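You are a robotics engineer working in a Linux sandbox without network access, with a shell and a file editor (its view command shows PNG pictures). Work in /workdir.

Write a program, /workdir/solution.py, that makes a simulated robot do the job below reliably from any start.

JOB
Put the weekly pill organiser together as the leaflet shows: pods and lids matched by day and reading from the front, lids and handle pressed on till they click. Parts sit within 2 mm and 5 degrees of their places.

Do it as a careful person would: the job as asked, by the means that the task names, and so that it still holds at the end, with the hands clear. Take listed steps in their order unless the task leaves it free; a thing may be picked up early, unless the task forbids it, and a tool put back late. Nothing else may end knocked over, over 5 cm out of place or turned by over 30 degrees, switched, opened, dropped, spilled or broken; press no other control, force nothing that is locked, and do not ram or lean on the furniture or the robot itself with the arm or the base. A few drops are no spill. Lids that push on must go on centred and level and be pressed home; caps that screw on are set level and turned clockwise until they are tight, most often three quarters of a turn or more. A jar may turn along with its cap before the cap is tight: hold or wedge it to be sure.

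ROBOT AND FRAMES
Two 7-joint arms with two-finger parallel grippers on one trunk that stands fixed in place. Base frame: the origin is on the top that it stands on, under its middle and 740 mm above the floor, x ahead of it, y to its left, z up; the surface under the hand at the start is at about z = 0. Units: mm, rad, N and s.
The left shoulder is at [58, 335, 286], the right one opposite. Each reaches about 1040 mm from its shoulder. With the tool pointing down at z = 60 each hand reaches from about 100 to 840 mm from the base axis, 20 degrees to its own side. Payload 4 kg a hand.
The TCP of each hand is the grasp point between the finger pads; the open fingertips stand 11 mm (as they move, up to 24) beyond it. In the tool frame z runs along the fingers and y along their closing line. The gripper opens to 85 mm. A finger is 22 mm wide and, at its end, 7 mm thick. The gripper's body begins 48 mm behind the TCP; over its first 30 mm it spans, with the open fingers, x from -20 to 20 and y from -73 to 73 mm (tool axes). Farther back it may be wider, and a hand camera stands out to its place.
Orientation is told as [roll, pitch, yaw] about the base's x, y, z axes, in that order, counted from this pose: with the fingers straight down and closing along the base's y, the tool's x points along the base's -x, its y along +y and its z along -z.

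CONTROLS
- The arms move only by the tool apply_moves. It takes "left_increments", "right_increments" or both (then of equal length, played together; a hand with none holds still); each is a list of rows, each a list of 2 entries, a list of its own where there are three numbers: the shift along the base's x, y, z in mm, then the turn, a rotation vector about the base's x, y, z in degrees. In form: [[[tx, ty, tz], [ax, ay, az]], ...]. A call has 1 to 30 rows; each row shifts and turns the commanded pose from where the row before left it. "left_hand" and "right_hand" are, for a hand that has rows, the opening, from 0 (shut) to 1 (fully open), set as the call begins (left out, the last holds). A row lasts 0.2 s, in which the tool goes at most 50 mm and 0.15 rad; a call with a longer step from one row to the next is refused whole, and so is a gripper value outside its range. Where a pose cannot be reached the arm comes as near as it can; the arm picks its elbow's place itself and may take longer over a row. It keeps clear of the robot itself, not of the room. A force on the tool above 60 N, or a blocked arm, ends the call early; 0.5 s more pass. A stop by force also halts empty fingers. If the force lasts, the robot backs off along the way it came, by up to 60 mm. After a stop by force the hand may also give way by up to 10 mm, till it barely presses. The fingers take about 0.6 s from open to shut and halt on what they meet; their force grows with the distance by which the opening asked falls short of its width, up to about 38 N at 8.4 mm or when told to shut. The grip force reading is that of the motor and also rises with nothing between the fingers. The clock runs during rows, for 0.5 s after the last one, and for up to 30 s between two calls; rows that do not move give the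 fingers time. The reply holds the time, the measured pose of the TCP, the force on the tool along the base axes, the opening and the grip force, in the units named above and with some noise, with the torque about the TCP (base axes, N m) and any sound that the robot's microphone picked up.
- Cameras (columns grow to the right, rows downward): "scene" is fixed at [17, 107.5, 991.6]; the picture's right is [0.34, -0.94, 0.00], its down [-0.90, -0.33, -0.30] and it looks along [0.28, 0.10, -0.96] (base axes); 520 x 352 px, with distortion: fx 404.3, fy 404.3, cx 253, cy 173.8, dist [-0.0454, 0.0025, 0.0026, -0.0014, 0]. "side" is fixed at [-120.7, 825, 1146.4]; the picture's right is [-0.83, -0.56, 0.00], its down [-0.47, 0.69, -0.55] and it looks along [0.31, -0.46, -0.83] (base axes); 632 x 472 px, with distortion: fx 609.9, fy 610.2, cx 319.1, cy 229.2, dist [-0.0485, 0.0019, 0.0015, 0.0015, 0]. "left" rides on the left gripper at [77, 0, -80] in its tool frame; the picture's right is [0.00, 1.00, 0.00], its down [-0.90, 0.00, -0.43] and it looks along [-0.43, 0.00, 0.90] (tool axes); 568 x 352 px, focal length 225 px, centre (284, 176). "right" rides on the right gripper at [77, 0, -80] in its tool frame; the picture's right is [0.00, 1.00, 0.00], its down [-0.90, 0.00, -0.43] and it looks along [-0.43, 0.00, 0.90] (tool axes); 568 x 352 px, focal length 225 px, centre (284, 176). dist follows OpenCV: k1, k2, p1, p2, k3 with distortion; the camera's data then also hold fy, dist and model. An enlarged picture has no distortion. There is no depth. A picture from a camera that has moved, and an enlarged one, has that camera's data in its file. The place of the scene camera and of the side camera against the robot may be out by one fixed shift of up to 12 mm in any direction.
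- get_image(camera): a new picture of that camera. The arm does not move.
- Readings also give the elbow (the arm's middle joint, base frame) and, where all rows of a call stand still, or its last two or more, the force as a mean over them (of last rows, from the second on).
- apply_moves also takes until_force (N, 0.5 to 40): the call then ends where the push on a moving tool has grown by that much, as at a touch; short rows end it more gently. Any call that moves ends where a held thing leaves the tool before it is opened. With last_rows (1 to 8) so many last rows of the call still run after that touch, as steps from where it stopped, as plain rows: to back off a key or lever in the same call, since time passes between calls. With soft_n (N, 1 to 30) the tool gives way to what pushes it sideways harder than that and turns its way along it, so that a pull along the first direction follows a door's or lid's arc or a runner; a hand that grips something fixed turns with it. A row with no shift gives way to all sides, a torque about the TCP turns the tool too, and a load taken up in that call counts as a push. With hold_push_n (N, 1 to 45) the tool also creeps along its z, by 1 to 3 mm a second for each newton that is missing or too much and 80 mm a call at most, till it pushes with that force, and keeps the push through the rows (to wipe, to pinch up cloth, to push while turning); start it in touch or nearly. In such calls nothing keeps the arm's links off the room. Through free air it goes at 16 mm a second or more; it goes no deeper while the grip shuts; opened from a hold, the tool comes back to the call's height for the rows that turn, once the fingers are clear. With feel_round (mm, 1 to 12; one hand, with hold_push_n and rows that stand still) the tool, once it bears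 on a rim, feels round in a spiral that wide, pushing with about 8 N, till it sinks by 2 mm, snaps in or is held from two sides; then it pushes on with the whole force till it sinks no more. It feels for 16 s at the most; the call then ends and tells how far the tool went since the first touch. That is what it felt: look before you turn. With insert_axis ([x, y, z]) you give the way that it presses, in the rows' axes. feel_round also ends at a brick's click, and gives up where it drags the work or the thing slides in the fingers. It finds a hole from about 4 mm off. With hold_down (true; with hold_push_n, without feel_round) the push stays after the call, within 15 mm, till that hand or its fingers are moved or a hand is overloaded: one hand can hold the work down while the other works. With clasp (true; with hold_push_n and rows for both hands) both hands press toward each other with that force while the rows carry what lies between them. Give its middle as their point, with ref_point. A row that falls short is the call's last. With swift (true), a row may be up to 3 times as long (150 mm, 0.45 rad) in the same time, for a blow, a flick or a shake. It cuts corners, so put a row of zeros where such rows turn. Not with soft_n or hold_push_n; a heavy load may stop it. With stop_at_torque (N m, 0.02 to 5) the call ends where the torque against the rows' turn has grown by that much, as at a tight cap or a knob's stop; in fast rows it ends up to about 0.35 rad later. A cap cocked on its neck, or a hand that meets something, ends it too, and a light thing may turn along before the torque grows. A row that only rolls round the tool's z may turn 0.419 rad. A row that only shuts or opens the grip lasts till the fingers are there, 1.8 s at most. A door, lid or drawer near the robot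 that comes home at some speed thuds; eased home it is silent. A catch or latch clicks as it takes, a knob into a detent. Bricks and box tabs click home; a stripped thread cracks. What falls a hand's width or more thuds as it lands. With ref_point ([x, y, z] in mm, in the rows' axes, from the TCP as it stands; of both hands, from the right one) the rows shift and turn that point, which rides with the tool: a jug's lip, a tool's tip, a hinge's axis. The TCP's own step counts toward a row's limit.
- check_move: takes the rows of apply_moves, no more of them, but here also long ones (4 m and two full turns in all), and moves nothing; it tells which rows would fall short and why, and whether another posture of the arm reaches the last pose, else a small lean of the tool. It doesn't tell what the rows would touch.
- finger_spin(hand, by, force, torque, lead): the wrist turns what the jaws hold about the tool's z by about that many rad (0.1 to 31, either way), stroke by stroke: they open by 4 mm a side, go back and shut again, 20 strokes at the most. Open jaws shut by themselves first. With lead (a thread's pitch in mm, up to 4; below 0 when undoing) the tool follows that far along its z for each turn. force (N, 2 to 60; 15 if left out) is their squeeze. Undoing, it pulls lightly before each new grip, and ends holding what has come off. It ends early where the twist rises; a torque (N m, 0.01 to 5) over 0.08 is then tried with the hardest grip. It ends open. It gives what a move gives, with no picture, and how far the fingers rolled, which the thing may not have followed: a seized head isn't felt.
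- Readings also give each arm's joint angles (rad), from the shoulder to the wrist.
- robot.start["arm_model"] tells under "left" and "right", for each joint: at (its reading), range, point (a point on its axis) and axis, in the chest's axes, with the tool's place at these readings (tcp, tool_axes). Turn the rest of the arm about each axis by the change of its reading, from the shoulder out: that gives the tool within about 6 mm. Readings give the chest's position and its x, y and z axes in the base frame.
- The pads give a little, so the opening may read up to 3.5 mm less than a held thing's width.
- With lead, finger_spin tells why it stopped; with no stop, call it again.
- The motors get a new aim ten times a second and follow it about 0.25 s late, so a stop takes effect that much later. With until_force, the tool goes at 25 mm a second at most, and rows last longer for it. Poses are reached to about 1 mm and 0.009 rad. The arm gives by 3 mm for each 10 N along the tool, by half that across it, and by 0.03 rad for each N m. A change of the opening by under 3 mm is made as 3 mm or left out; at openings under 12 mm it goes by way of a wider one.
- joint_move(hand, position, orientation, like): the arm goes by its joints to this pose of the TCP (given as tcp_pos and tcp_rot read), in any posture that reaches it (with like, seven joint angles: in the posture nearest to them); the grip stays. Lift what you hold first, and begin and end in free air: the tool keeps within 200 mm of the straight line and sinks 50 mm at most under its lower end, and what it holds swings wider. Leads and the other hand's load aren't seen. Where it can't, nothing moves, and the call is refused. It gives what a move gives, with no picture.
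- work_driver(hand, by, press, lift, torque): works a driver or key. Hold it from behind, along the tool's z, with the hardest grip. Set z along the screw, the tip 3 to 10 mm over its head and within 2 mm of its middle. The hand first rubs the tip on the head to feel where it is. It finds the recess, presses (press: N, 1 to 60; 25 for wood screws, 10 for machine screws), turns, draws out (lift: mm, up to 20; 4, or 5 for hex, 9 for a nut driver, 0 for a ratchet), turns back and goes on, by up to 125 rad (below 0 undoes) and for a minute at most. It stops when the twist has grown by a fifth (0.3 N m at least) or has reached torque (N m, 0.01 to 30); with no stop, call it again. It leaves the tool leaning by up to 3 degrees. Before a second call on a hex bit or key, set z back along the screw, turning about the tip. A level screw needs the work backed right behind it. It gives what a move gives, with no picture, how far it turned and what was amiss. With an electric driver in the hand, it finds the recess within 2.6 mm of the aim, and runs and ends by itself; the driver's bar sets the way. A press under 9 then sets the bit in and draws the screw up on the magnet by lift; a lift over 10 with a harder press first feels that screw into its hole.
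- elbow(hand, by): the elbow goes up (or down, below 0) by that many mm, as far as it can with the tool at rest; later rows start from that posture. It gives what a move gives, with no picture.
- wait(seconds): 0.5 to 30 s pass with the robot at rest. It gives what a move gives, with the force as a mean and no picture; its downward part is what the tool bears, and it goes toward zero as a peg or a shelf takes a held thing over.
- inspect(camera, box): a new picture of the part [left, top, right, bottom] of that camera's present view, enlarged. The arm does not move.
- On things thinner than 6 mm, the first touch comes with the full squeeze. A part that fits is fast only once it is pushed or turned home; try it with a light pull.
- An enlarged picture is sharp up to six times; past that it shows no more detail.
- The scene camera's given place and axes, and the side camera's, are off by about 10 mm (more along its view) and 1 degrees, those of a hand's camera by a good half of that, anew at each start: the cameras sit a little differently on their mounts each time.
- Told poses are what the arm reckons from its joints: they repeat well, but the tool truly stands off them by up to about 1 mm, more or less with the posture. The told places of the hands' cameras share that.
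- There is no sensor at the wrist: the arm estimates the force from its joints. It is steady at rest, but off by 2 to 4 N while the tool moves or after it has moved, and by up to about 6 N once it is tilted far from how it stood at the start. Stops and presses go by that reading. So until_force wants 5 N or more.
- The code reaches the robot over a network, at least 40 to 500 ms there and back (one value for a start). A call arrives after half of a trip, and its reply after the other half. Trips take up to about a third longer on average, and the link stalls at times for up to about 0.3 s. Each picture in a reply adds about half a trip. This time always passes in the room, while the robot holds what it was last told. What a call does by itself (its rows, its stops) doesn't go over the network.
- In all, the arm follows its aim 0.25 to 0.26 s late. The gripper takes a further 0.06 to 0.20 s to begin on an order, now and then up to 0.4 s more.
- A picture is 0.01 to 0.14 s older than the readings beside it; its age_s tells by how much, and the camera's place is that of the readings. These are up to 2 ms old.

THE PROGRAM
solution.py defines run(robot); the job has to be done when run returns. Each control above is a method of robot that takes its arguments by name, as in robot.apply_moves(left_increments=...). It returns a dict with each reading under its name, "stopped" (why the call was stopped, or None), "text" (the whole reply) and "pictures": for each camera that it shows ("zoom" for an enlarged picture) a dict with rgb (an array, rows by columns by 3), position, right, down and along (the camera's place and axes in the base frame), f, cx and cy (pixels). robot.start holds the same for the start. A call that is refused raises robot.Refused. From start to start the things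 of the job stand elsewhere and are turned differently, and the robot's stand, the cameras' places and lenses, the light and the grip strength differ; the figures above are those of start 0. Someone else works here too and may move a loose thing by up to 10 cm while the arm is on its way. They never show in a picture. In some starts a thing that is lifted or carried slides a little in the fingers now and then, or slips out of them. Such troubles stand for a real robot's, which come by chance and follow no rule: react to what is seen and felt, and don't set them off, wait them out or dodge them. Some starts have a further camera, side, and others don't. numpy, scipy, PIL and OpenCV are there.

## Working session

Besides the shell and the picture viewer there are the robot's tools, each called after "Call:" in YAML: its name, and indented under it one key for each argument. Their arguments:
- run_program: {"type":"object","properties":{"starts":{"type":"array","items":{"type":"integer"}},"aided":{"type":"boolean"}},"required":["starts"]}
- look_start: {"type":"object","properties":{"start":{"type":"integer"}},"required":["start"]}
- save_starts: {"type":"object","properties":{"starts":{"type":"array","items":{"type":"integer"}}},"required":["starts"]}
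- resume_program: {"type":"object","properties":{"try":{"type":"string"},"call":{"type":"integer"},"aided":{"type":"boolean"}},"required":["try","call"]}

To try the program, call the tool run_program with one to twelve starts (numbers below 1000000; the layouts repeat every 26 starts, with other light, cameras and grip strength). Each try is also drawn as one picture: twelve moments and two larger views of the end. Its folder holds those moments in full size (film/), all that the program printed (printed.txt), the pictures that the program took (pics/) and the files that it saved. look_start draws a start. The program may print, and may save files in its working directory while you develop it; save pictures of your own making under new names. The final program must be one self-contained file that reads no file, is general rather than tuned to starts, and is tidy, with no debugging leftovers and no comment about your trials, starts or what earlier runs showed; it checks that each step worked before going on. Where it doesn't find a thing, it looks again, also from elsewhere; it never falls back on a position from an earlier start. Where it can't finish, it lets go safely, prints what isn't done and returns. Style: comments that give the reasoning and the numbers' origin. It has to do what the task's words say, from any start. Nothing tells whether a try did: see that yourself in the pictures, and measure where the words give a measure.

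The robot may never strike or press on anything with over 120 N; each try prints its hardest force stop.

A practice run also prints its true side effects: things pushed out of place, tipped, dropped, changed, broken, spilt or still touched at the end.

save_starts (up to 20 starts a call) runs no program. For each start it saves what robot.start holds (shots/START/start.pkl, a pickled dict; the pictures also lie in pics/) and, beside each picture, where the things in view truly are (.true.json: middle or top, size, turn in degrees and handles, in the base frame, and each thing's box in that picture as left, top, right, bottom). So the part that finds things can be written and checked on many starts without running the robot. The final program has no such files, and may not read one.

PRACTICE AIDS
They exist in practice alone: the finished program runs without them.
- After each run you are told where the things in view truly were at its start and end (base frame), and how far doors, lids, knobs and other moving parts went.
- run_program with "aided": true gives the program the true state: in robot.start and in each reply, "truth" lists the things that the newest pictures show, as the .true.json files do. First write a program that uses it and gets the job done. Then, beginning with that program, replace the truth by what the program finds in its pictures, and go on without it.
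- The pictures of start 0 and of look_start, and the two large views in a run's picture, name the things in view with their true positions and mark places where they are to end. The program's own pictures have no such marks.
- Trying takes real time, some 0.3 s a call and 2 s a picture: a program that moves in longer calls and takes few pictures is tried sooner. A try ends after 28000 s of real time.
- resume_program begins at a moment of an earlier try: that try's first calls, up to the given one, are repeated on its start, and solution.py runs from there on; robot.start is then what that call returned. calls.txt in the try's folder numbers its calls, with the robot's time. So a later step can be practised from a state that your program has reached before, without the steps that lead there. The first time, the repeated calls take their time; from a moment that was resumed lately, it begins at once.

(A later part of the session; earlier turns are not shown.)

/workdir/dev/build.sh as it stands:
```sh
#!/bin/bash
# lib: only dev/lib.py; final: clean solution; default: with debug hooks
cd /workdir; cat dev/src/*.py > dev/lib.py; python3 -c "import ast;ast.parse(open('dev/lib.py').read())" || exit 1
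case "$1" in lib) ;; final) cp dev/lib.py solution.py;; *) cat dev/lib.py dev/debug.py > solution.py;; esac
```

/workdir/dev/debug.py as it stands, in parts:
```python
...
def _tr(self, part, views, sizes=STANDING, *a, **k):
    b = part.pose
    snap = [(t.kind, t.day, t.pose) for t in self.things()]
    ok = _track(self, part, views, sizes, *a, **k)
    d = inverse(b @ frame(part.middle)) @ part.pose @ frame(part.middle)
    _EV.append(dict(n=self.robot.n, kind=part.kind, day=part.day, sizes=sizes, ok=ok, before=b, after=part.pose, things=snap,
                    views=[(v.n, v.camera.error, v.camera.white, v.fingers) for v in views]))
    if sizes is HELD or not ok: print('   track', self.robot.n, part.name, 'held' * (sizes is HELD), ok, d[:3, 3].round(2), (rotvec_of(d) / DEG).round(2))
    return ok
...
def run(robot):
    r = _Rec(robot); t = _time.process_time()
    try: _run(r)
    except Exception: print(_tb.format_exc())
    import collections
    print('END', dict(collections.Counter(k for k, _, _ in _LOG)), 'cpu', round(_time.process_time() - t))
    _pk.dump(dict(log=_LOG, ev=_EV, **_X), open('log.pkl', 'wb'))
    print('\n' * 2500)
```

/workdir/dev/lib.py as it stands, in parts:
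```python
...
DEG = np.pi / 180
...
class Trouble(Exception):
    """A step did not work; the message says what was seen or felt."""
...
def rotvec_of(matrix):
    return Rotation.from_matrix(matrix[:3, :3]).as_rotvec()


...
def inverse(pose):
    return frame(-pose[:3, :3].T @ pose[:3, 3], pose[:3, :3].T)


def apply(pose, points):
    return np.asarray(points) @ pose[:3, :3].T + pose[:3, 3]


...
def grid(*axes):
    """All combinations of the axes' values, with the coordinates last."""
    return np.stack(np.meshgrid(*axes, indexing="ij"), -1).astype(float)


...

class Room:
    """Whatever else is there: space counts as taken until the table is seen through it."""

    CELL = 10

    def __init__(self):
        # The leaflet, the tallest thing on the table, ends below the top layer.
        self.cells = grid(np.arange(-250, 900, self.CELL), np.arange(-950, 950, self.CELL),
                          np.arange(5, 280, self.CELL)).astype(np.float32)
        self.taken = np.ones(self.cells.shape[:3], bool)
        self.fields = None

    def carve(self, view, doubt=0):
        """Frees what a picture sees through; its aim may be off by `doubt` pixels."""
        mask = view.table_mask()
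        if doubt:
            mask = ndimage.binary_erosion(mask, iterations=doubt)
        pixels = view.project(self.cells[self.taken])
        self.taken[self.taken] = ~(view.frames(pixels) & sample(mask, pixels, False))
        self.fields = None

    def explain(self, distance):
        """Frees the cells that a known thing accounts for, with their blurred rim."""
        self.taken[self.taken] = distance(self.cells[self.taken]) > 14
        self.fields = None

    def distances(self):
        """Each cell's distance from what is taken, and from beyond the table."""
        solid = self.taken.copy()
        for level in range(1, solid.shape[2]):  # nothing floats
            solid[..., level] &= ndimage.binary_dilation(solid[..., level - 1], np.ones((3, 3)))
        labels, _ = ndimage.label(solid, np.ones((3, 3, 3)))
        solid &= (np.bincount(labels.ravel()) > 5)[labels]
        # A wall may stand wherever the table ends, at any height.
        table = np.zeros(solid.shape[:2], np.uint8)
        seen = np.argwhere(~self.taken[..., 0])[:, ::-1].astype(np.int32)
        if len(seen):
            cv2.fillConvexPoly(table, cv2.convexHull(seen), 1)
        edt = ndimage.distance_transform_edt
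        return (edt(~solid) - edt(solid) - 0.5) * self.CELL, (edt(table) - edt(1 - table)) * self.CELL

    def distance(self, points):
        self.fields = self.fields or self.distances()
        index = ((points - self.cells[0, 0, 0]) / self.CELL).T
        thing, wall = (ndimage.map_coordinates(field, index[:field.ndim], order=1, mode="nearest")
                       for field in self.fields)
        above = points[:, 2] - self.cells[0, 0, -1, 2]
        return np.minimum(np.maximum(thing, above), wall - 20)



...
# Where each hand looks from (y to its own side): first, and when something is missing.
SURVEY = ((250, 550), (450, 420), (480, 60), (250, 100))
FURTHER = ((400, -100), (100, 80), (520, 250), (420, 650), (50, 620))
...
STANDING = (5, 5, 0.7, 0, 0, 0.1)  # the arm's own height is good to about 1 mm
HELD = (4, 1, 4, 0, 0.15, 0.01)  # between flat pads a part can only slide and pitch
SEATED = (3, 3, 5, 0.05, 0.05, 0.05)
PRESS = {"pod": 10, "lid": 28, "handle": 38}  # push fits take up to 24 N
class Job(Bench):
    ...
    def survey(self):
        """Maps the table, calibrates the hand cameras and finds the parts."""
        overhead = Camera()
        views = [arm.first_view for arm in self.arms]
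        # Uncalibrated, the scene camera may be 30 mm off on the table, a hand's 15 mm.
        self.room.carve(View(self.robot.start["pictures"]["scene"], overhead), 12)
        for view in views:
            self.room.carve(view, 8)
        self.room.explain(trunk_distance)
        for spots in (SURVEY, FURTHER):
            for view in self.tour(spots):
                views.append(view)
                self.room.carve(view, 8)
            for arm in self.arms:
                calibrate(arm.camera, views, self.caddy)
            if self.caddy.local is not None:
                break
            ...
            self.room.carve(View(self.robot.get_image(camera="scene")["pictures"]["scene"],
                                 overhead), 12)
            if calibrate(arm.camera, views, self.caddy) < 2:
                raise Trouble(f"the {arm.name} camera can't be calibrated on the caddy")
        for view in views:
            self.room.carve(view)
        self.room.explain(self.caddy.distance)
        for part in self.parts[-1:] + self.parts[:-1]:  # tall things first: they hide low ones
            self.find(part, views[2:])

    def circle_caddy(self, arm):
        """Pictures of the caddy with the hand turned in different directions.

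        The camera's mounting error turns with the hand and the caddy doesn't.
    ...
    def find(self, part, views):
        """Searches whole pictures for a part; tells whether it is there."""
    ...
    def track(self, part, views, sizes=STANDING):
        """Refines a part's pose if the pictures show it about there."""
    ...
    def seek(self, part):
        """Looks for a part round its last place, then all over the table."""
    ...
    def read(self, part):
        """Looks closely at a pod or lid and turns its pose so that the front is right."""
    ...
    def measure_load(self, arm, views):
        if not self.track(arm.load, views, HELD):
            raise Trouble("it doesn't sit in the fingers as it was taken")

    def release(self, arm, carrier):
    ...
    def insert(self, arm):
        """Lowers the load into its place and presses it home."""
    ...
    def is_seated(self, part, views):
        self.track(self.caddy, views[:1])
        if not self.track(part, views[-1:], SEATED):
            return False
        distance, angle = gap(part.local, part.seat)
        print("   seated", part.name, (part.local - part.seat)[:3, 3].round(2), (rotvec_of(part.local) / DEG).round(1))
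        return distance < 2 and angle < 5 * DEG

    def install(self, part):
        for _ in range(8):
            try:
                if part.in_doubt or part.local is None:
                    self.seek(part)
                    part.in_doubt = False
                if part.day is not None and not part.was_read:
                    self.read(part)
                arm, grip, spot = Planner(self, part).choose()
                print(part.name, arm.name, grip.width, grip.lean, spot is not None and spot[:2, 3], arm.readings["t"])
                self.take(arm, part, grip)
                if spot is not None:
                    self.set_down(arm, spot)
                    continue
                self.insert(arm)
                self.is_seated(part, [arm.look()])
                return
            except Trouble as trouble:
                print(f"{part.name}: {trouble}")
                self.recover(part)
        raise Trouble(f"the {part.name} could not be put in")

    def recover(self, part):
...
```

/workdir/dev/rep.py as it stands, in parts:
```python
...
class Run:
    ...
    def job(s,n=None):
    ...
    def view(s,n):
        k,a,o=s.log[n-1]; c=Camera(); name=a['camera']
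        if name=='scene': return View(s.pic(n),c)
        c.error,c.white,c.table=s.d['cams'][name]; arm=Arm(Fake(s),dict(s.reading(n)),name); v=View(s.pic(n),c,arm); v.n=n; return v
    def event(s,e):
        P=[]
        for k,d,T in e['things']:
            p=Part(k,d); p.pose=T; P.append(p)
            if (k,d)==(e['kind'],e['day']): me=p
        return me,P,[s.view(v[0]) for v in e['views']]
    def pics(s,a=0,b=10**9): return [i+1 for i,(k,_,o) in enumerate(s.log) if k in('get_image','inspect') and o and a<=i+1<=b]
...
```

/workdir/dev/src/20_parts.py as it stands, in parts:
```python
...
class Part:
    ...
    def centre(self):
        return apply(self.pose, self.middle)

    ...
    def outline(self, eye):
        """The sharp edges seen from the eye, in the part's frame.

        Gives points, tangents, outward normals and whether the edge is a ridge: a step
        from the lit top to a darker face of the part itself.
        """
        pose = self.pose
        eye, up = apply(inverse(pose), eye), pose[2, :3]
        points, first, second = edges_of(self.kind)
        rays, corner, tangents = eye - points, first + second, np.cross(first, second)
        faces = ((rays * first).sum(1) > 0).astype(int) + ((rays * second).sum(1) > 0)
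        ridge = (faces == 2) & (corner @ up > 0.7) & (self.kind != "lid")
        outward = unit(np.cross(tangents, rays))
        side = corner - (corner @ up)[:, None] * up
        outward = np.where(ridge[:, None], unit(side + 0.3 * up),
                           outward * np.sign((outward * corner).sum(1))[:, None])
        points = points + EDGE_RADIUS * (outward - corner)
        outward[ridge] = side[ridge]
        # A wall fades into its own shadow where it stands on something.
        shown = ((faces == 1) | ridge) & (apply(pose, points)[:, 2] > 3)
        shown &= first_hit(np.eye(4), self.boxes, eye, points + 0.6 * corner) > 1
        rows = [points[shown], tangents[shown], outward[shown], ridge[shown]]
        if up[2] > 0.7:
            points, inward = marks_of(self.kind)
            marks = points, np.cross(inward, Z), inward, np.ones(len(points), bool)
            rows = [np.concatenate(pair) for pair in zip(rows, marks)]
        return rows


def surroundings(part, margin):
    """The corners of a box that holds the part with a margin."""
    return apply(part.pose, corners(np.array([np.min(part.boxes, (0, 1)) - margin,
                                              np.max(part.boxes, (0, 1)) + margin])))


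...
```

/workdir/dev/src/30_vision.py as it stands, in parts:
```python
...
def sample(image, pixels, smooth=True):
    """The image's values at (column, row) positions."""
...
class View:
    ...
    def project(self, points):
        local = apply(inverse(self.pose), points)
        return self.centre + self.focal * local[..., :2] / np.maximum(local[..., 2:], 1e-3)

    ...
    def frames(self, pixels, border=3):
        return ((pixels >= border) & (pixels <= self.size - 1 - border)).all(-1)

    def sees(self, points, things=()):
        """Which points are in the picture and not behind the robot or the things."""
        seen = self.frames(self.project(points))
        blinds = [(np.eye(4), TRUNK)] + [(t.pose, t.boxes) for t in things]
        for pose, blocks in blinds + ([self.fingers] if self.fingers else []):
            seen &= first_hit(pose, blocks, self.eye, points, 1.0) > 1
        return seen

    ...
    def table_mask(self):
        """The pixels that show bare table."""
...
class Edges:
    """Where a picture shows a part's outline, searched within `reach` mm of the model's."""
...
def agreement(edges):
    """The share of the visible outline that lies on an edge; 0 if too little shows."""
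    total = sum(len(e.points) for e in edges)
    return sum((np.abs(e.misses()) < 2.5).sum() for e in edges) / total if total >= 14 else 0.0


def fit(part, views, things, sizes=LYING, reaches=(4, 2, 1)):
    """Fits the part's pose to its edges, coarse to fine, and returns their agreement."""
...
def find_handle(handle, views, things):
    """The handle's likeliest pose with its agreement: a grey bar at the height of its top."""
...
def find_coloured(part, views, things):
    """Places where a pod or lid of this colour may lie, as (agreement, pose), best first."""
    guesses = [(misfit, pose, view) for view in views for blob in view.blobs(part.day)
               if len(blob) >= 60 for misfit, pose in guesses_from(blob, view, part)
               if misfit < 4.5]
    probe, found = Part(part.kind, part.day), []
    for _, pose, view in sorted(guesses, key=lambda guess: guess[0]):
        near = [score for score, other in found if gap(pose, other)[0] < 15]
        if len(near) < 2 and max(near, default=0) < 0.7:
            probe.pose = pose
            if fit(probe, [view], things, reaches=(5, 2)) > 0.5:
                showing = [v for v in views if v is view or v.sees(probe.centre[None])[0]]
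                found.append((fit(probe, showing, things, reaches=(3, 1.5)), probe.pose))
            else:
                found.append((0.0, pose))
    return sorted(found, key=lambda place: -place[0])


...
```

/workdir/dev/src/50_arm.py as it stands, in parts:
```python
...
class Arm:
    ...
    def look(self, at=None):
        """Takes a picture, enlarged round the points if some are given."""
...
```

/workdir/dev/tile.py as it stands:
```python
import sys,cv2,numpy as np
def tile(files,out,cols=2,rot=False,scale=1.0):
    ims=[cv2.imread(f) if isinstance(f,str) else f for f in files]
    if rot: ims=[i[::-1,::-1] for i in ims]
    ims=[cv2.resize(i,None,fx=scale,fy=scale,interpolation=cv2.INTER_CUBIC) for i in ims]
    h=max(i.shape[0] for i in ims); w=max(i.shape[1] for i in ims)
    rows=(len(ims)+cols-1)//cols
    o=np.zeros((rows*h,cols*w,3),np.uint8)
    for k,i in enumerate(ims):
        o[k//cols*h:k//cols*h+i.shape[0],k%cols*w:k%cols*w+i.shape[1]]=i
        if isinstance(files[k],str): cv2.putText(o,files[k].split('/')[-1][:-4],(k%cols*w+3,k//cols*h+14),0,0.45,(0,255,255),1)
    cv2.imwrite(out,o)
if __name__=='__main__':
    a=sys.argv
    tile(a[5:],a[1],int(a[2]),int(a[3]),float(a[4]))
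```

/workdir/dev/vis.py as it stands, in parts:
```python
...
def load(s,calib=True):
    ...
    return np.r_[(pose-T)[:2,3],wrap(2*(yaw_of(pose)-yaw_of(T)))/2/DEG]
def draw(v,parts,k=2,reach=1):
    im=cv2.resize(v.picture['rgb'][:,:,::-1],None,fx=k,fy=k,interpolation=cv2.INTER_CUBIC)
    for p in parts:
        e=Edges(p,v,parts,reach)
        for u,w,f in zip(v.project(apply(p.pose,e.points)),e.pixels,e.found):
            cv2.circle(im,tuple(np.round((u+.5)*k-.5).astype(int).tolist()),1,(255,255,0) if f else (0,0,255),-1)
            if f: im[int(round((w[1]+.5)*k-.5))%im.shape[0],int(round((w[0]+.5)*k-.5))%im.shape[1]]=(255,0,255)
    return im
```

View /workdir/dev/a.png

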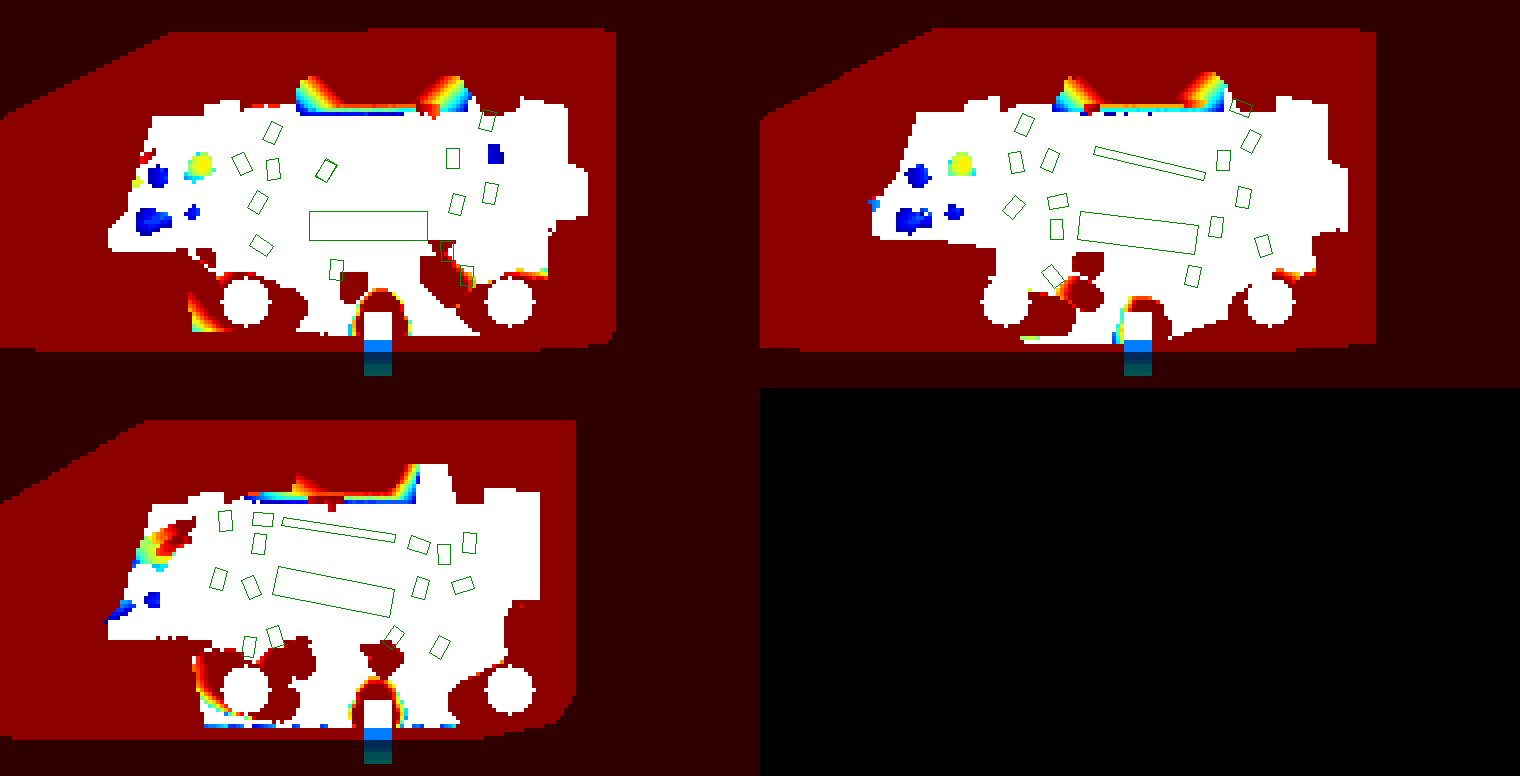

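```bash
cd /workdir; cat > dev/t8.py <<'EOF'
from rep import *
r=Run('008_start16'); j=r.job(); V=[r.view(n) for n in r.pics(0,55)]; V=[v for v in V if v.fingers]
h=j.parts[-1]; (sc,h.pose),=find_handle(h,V,[j.caddy]); print(sc,h.centre,[round(agreement([Edges(h,v,[],1.5)]),2) for v in V])
V+=[r.view(n) for n in r.pics(130,230)]
def crop(v):
    u=v.project(h.centre)*2; im=draw(v,[h],2); x=int(np.clip(u[0]-250,0,1136-500)); y=int(np.clip(u[1]-170,0,704-340)); return im[y:y+340,x:x+500]
tile([crop(v) for v in V if v.sees(h.centre[None])[0]][-15:][:12],'/workdir/dev/a.png',3)
EOF
python3 dev/t8.py
```

```text
Traceback (most recent call last):
  File "/workdir/dev/t8.py", line 2, in <module>
    r=Run('008_start16'); j=r.job(); V=[r.view(n) for n in r.pics(0,55)]; V=[v for v in V if v.fingers]
                                        ~~~~~~^^^
  File "/workdir/dev/rep.py", line 37, in view
    c.error,c.white,c.table=s.d['cams'][name]; arm=Arm(Fake(s),dict(s.reading(n)),name); v=View(s.pic(n),c,arm); v.n=n; return v
                                                                                                ~~~~~^^^
  File "/workdir/dev/rep.py", line 15, in pic
    p['rgb']=cv2.imread(glob.glob(f'{s.dir}/pics/{n:03d}_*.png')[0])[:,:,::-1].copy(); return p
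                        ~~~~~~~~~~~~~~~~~~~~~~~~~~~~~~~~~~~~~~~~^^^
IndexError: list index out of range
```

View /workdir/dev/a.png

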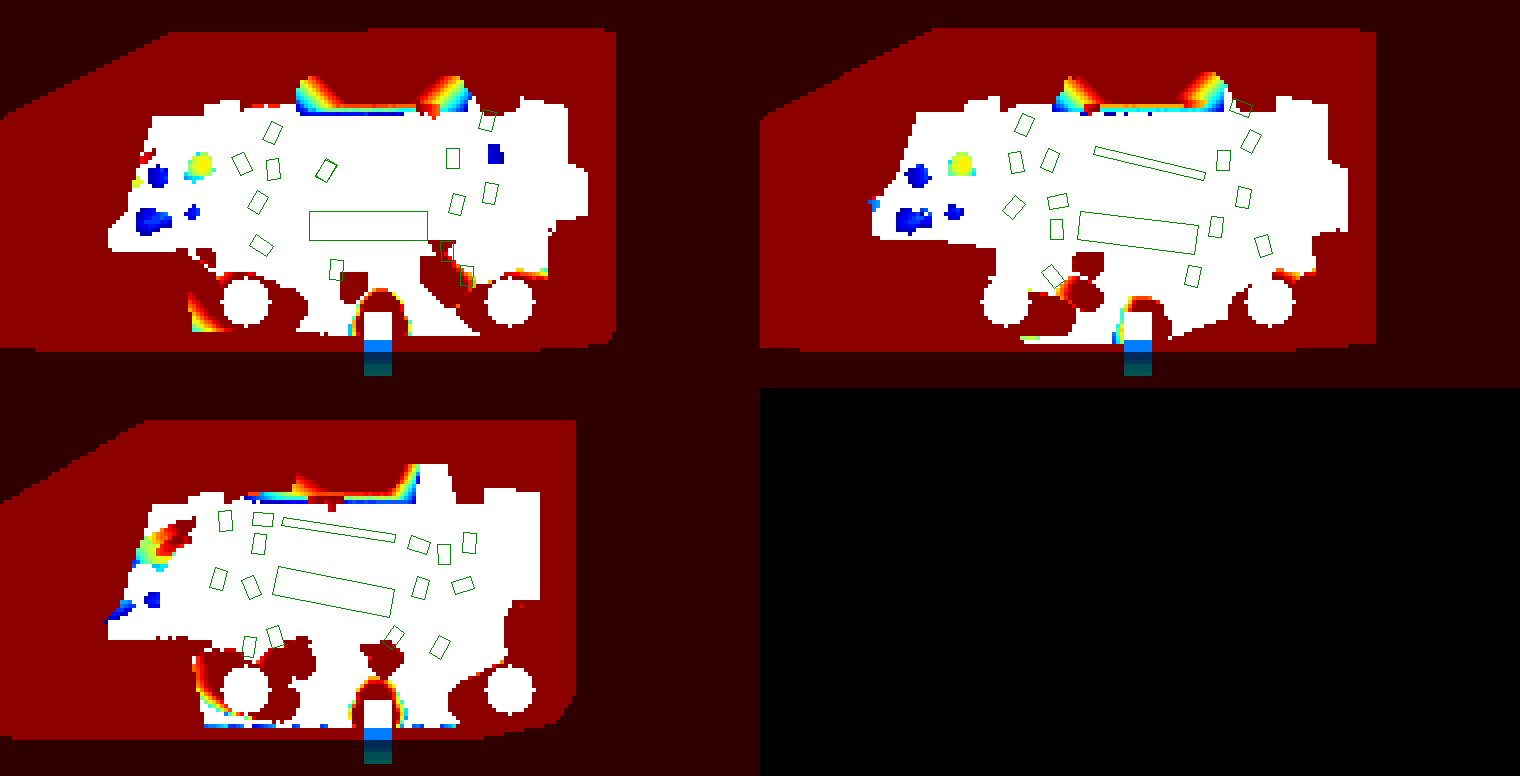

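```bash
cd /workdir; ls runs/008_start16/pics/*.png | xargs -n1 basename | head -30 | tr '\n' ' '; ls runs/008_start16/pics/*.png | wc -l; python3 - <<'EOF'
import sys; sys.path.insert(0,'dev')
from rep import *
r=Run('008_start16'); print(r.pics()[:26], len(r.pics()))
EOF
head -8 runs/008_start16/calls.txt
```

```text
000_left.png 000_right.png 000_scene.png 000_side.png 009_left.png 012_left.png 016_left.png 020_left.png 026_right.png 029_right.png 033_right.png 036_right.png 040_right.png 044_right.png 051_right.png 052_scene.png 060_left.png 063_left.png 067_left.png 068_scene.png 072_zoom.png 086_right.png 094_right.png 095_zoom.png 102_right.png 106_zoom.png 117_left.png 124_left.png 125_zoom.png 131_left.png 95
[7, 10, 13, 16, 21, 24, 27, 30, 33, 36, 41, 42, 48, 51, 54, 55, 58, 69, 76, 77, 83, 87, 96, 103, 104, 109] 91
1 1.2 s check_move
2 7.8 s apply_moves
3 9.3 s apply_moves
4 9.4 s check_move
5 16.1 s apply_moves
6 17.6 s apply_moves
7 17.8 s get_image
8 18.5 s check_movexargs: basename: terminated by signal 13
```

```bash
cd /workdir; python3 - <<'EOF'
p='dev/rep.py'; s=open(p).read()
s=s.replace("""        p['rgb']=cv2.imread(glob.glob(f'{s.dir}/pics/{n:03d}_*.png')[0])""","""        F=sorted((int(f.split('/')[-1].split('_')[0]),f) for f in glob.glob(f'{s.dir}/pics/*.png') if '/000_' not in f)
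        p['rgb']=cv2.imread(F[s.pics().index(n)][1])""")
open(p,'w').write(s)
p='dev/debug.py'; s=open(p).read()
s=s.replace("_pk.dump(dict(log=_LOG,","st = dict(robot.start); st['pictures'] = {c: {x: y for x, y in p.items() if x != 'rgb'} for c, p in st['pictures'].items()}\n    _pk.dump(dict(start=st, log=_LOG,")
open(p,'w').write(s)
EOF
python3 dev/t8.py
```

```text
0.5714285714285714 [399.01 -33.97  32.  ] [np.float64(0.22), np.float64(0.52), np.float64(0.43), 0.0, np.float64(0.67), np.float64(0.68), np.float64(0.63), np.float64(0.66), np.float64(0.6), np.float64(0.86), np.float64(0.8), np.float64(0.64), 0.0, np.float64(0.43)]
```

View /workdir/dev/a.png

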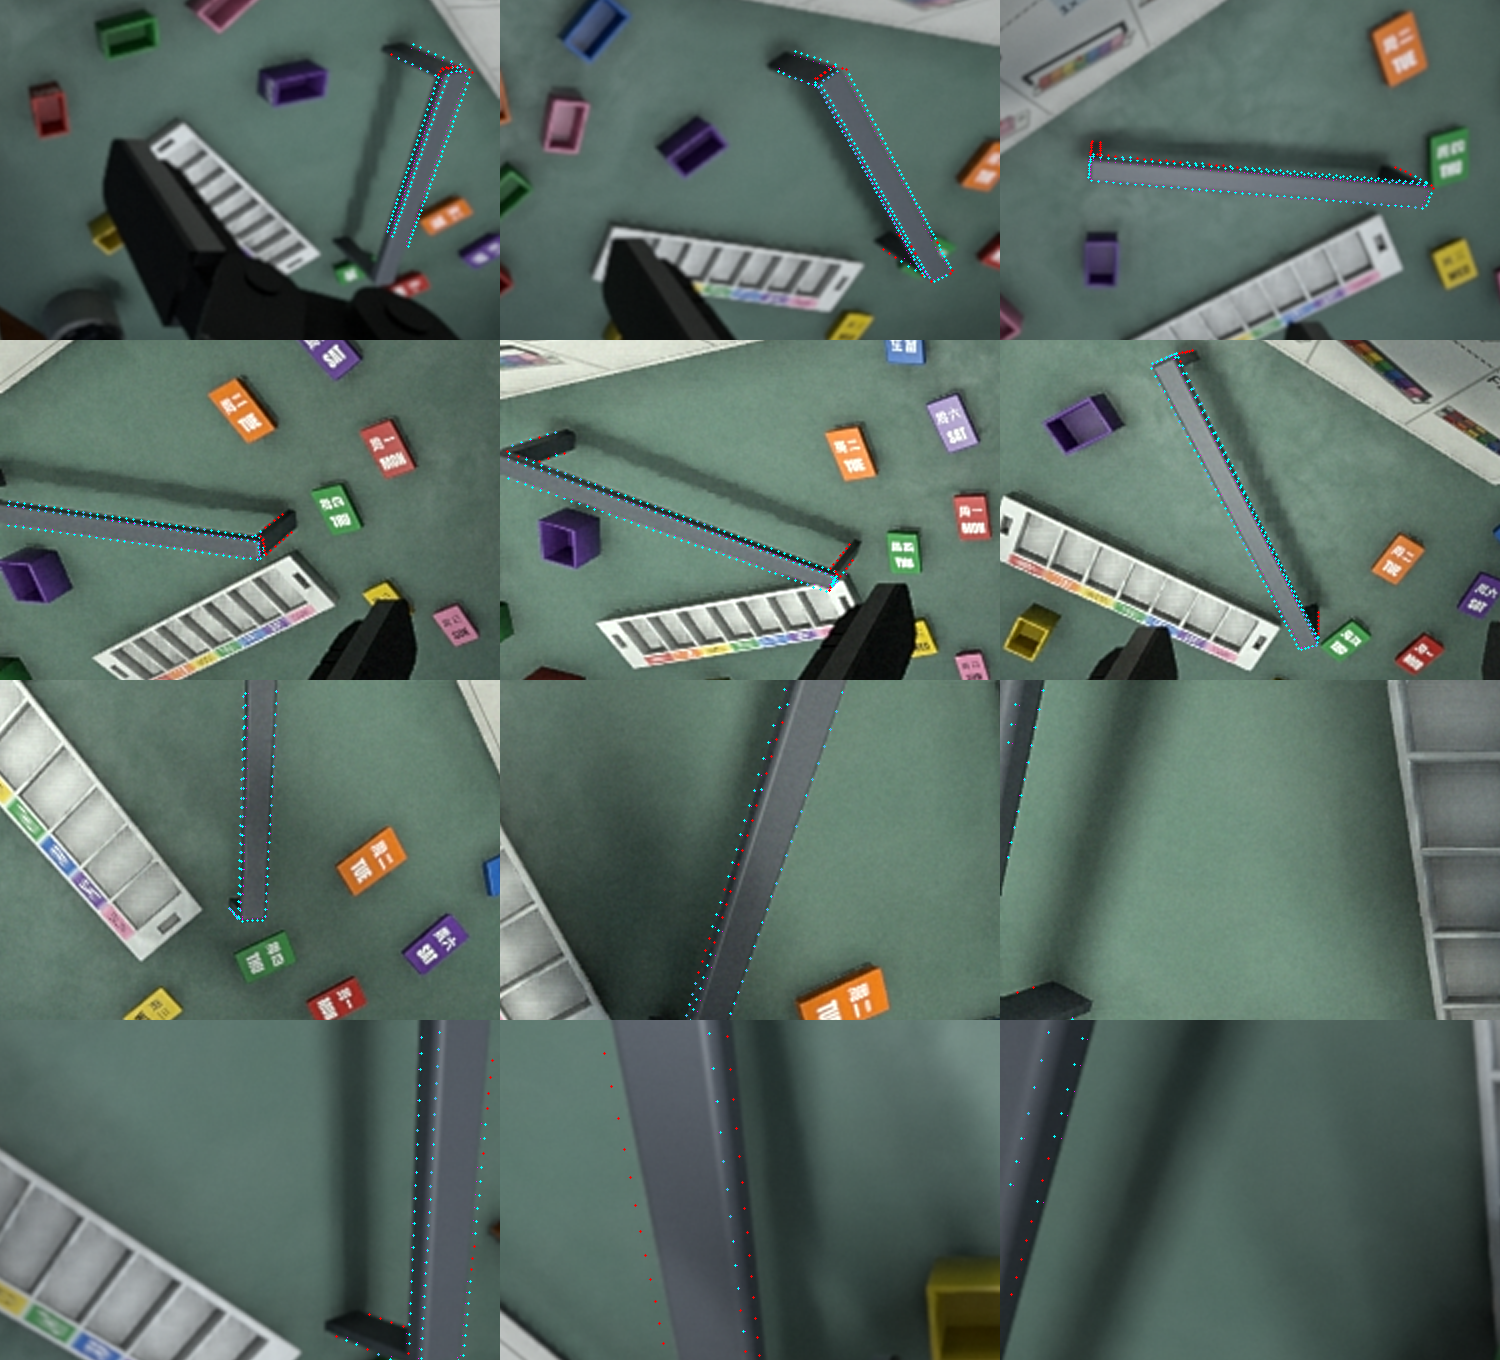

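```bash
cd /workdir; cat > dev/t9.py <<'EOF'
from rep import *
r=Run('008_start16'); ims=[]
for e in r.ev:
    if e['n'] in (77,104,191,109,166) and e['kind']=='pod' or (e['kind']=='caddy' and e['n']==104):
        p,P,V=r.event(e); p.pose=e['after']; v=V[0]; k=3 if e['sizes']==SEATED else 2 if e['kind']=='pod' else 1
        im=draw(v,[p],k,things=P); u=(v.project(p.centre)*k).astype(int)
        ims.append(im[max(u[1]-300,0):u[1]+300,max(u[0]-250,0):u[0]+250] if k>1 else im[:,34:534])
tile(ims,'/workdir/dev/a.png',3)
EOF
sed -i 's/def draw(v,parts,k=2,reach=1):/def draw(v,parts,k=2,reach=1,things=None):/; s/e=Edges(p,v,parts,reach)/e=Edges(p,v,things or parts,reach)/' dev/vis.py; python3 dev/t9.py
```

```text
(no output)
```

View /workdir/dev/a.png

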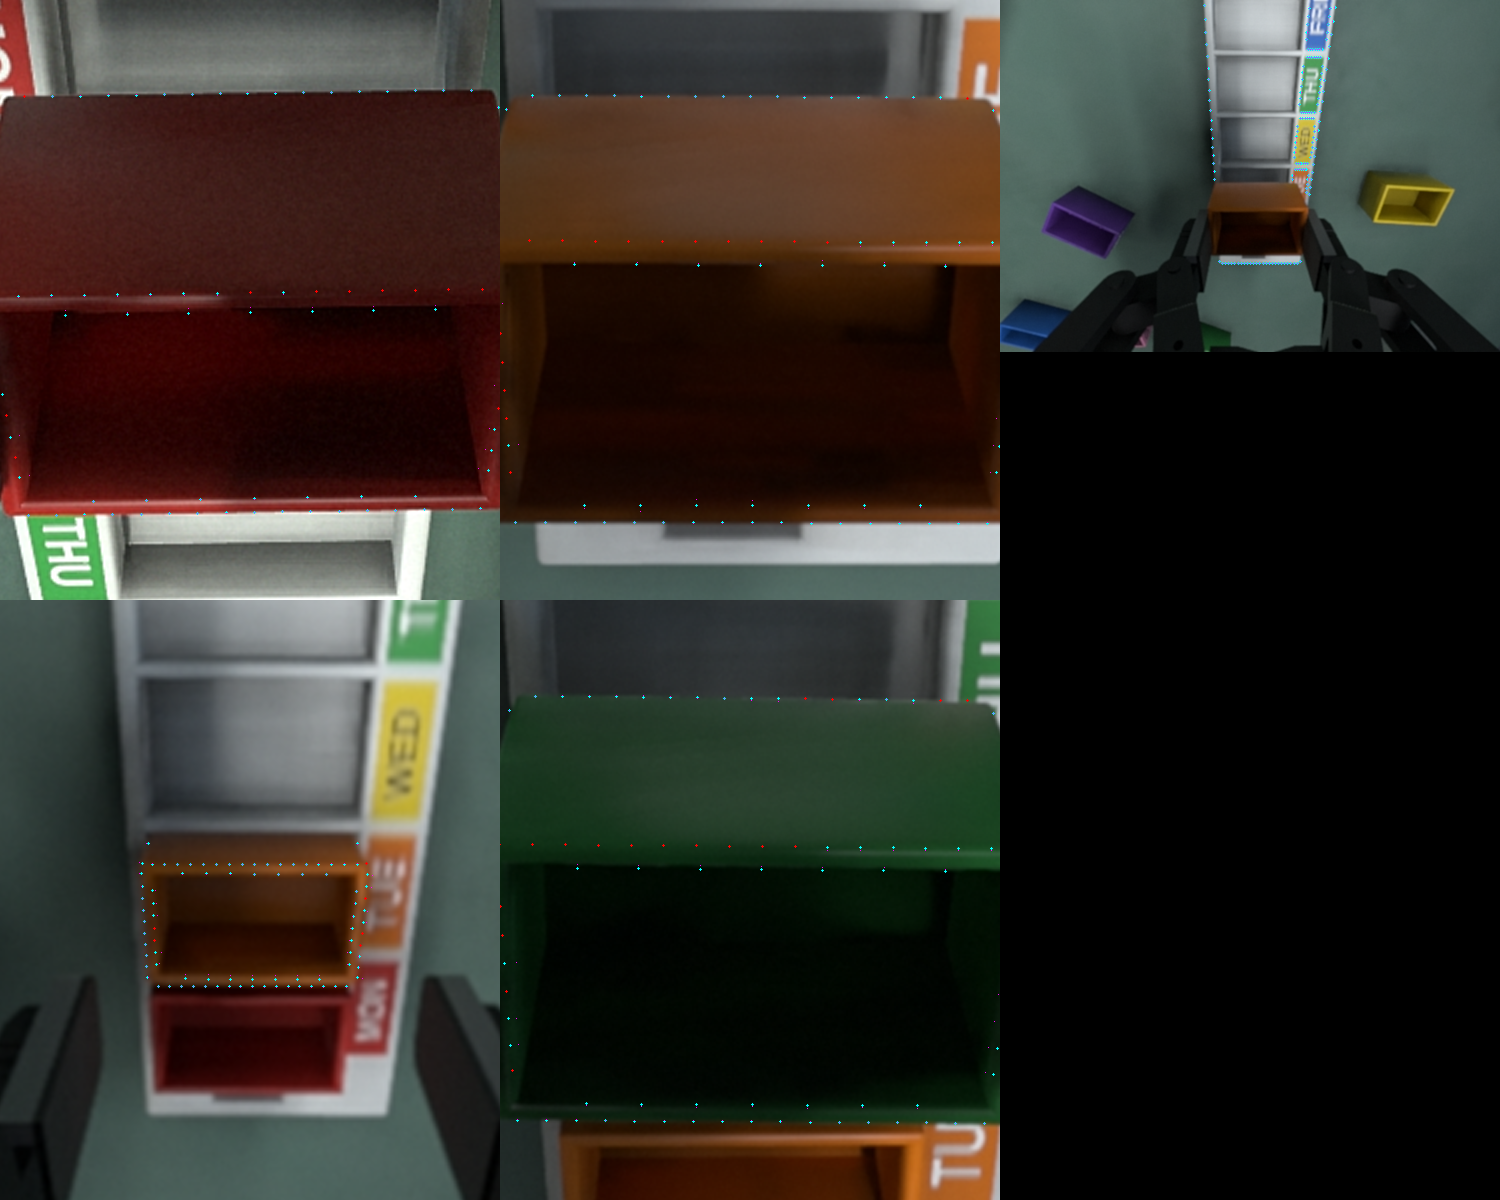

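```bash
cd /workdir; python3 - <<'EOF'
def sub(f,*pairs):
    p='/workdir/dev/src/'+f; s=open(p).read()
    for a,b in zip(pairs[::2],pairs[1::2]):
        assert s.count(a)==1,(f,a,s.count(a)); s=s.replace(a,b)
    open(p,'w').write(s)
import inspect
open('/workdir/dev/ed.py','w').write('''import glob
def _p(f): return glob.glob('/workdir/dev/src/'+f+'*')[0] if f[0].isdigit() else '/workdir/dev/'+f
def sub(f,*pairs):
    p=_p(f); s=open(p).read()
    for a,b in zip(pairs[::2],pairs[1::2]):
        assert s.count(a)==1,(f,a,s.count(a)); s=s.replace(a,b)
    open(p,'w').write(s)
def span(f,a,b,new):
    """replace from text a up to (not including) text b (None: end)"""
    p=_p(f); s=open(p).read(); assert s.count(a)==1,(f,a,s.count(a)); i=s.index(a); j=s.index(b,i+1) if b else len(s)
    open(p,'w').write(s[:i]+new+s[j:])
''')
EOF
cd dev; python3 - <<'EOF'
from ed import *
span('40','class Room:',None,'''class Room:
    """Whatever else stands on the table, as a map of heights.

    A column of space counts as taken up to where the table has been seen through it.
    """

    CELL = 10

    def __init__(self):
        # The leaflet, the tallest thing on the table, ends below the top layer.
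        self.cells = grid(np.arange(-250, 900, self.CELL), np.arange(-950, 950, self.CELL),
                          np.arange(5, 280, self.CELL)).astype(np.float32)
        self.taken = np.ones(self.cells.shape[:3], bool)
        self.fields = None

    def keep(self, which):
        self.taken[self.taken] = which
        self.taken = np.logical_and.accumulate(self.taken, 2)
        self.fields = None

    def carve(self, view, doubt=0):
        """Frees what a picture sees through; its aim may be off by `doubt` pixels."""
        mask = view.table_mask()
        if doubt:
            mask = ndimage.binary_erosion(mask, iterations=doubt)
        pixels = view.project(self.cells[self.taken])
        self.keep(~(view.frames(pixels) & sample(mask, pixels, False)))

    def explain(self, distance, rim=14):
        """Frees the cells that a known thing accounts for, with its blurred or shaded rim."""
        self.keep(distance(self.cells[self.taken]) > rim)

    def distances(self):
        """Each cell's distance from what is taken, and from the table's edge."""
        def depth(inside):
            edt = ndimage.distance_transform_edt
            return (edt(inside) - edt(~inside) - 0.5) * self.CELL

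        labels, _ = ndimage.label(self.taken, np.ones((3, 3, 3)))
        specks = (np.bincount(labels.ravel()) <= 5)[labels]
        table = np.zeros(labels.shape[:2], np.uint8)
        seen = np.argwhere(~self.taken[..., 0])[:, ::-1].astype(np.int32)
        cv2.fillConvexPoly(table, cv2.convexHull(seen), 1)
        return depth(~self.taken | specks), depth(table > 0)

    def distance(self, points):
        """Distance from what is taken; a wall may stand wherever the table ends."""
        self.fields = self.fields or self.distances()
        index = ((points - self.cells[0, 0, 0]) / self.CELL).T
        thing, wall = (ndimage.map_coordinates(field, index[:field.ndim], order=1, mode="nearest")
                       for field in self.fields)
        above = points[:, 2] - self.cells[0, 0, -1, 2]
        return np.minimum(np.maximum(thing, above), wall - 15)


''')
sub('20','''        shown = ((faces == 1) | ridge) & (apply(pose, points)[:, 2] > 3)
''','''        heights = apply(pose, points)[:, 2]
        shown = ((faces == 1) | ridge) & (heights > 3)
        if self.kind == "handle":  # its sides are too dark to have a colour
            shown &= corner @ up > 0.7
''')
sub('30','''            probe.pose = pose
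            if fit(probe, [view], things, reaches=(5, 2)) > 0.5:''','''            probe.pose = pose
            vacant = all(thing.distance(probe.centre) > 0 for thing in things)
            if vacant and fit(probe, [view], things, reaches=(5, 2)) > 0.5:''')
sub('70','((250, 550), (450, 420), (480, 60), (250, 100))','((220, 570), (540, 400), (560, 80), (230, 130))',
'self.room.explain(trunk_distance)','self.room.explain(trunk_distance, 35)',
'''HELD = (4, 1, 4, 0, 0.15, 0.01)  # between flat pads a part can only slide and pitch
''','''GRIPPED = (1.5, 1, 0.3, 0, 0.004, 0.01)
SLID = (4, 1, 4, 0, 0.15, 0.01)  # between flat pads a part can only slide and pitch
''',
'''        if not self.track(arm.load, views, HELD):
            raise Trouble("it doesn't sit in the fingers as it was taken")
''','''        """Fits the load's pose in the fingers."""
        part, taken = arm.load, arm.load.pose
        if not self.track(part, views, SLID):
            raise Trouble("it doesn't sit in the fingers as it was taken")
        change = inverse(taken) @ part.pose
        # One picture tells depth and pitch to 0.5 mm and 1 degree: less than the grip does.
        if abs(change[2, 3]) < 1.2 and abs(rotvec_of(change)[1]) < 2.5 * DEG and part.day is not None:
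            part.pose = taken
            self.track(part, views, GRIPPED)
''',
'''            self.find(part, views[2:])
''','''            self.find(part, views[2:])
        for part in self.parts:
            if part.local is None:
                self.seek(part)
''',
'self.is_seated(part, [arm.look()])','self.is_seated(part, [arm.look(), arm.look(surroundings(part, 8))])')
sub('debug.py',"if sizes is HELD or not ok: print('   track', self.robot.n, part.name, 'held' * (sizes is HELD), ok,","if (sizes is SLID and (abs(d[:3, 3]).max() > 1.2 or abs(rotvec_of(d)).max() > 2.5 * DEG)) or not ok: print('   track', self.robot.n, part.name, 'SLID' * (sizes is SLID), ok,")
sub('70','''                self.recover(part)
''','''                self.recover(part)
                if "no grip" in str(trouble): break
''')
EOF
./build.sh; python3 t8.py
```

```text
0.7785862785862786 [398.73 -32.97  32.  ] [np.float64(0.91), np.float64(0.73), np.float64(0.77), 0.0, np.float64(0.88), np.float64(0.73), np.float64(0.83), np.float64(0.64), np.float64(0.62), 0.0, np.float64(0.89), np.float64(0.55), 0.0, np.float64(0.83)]
```

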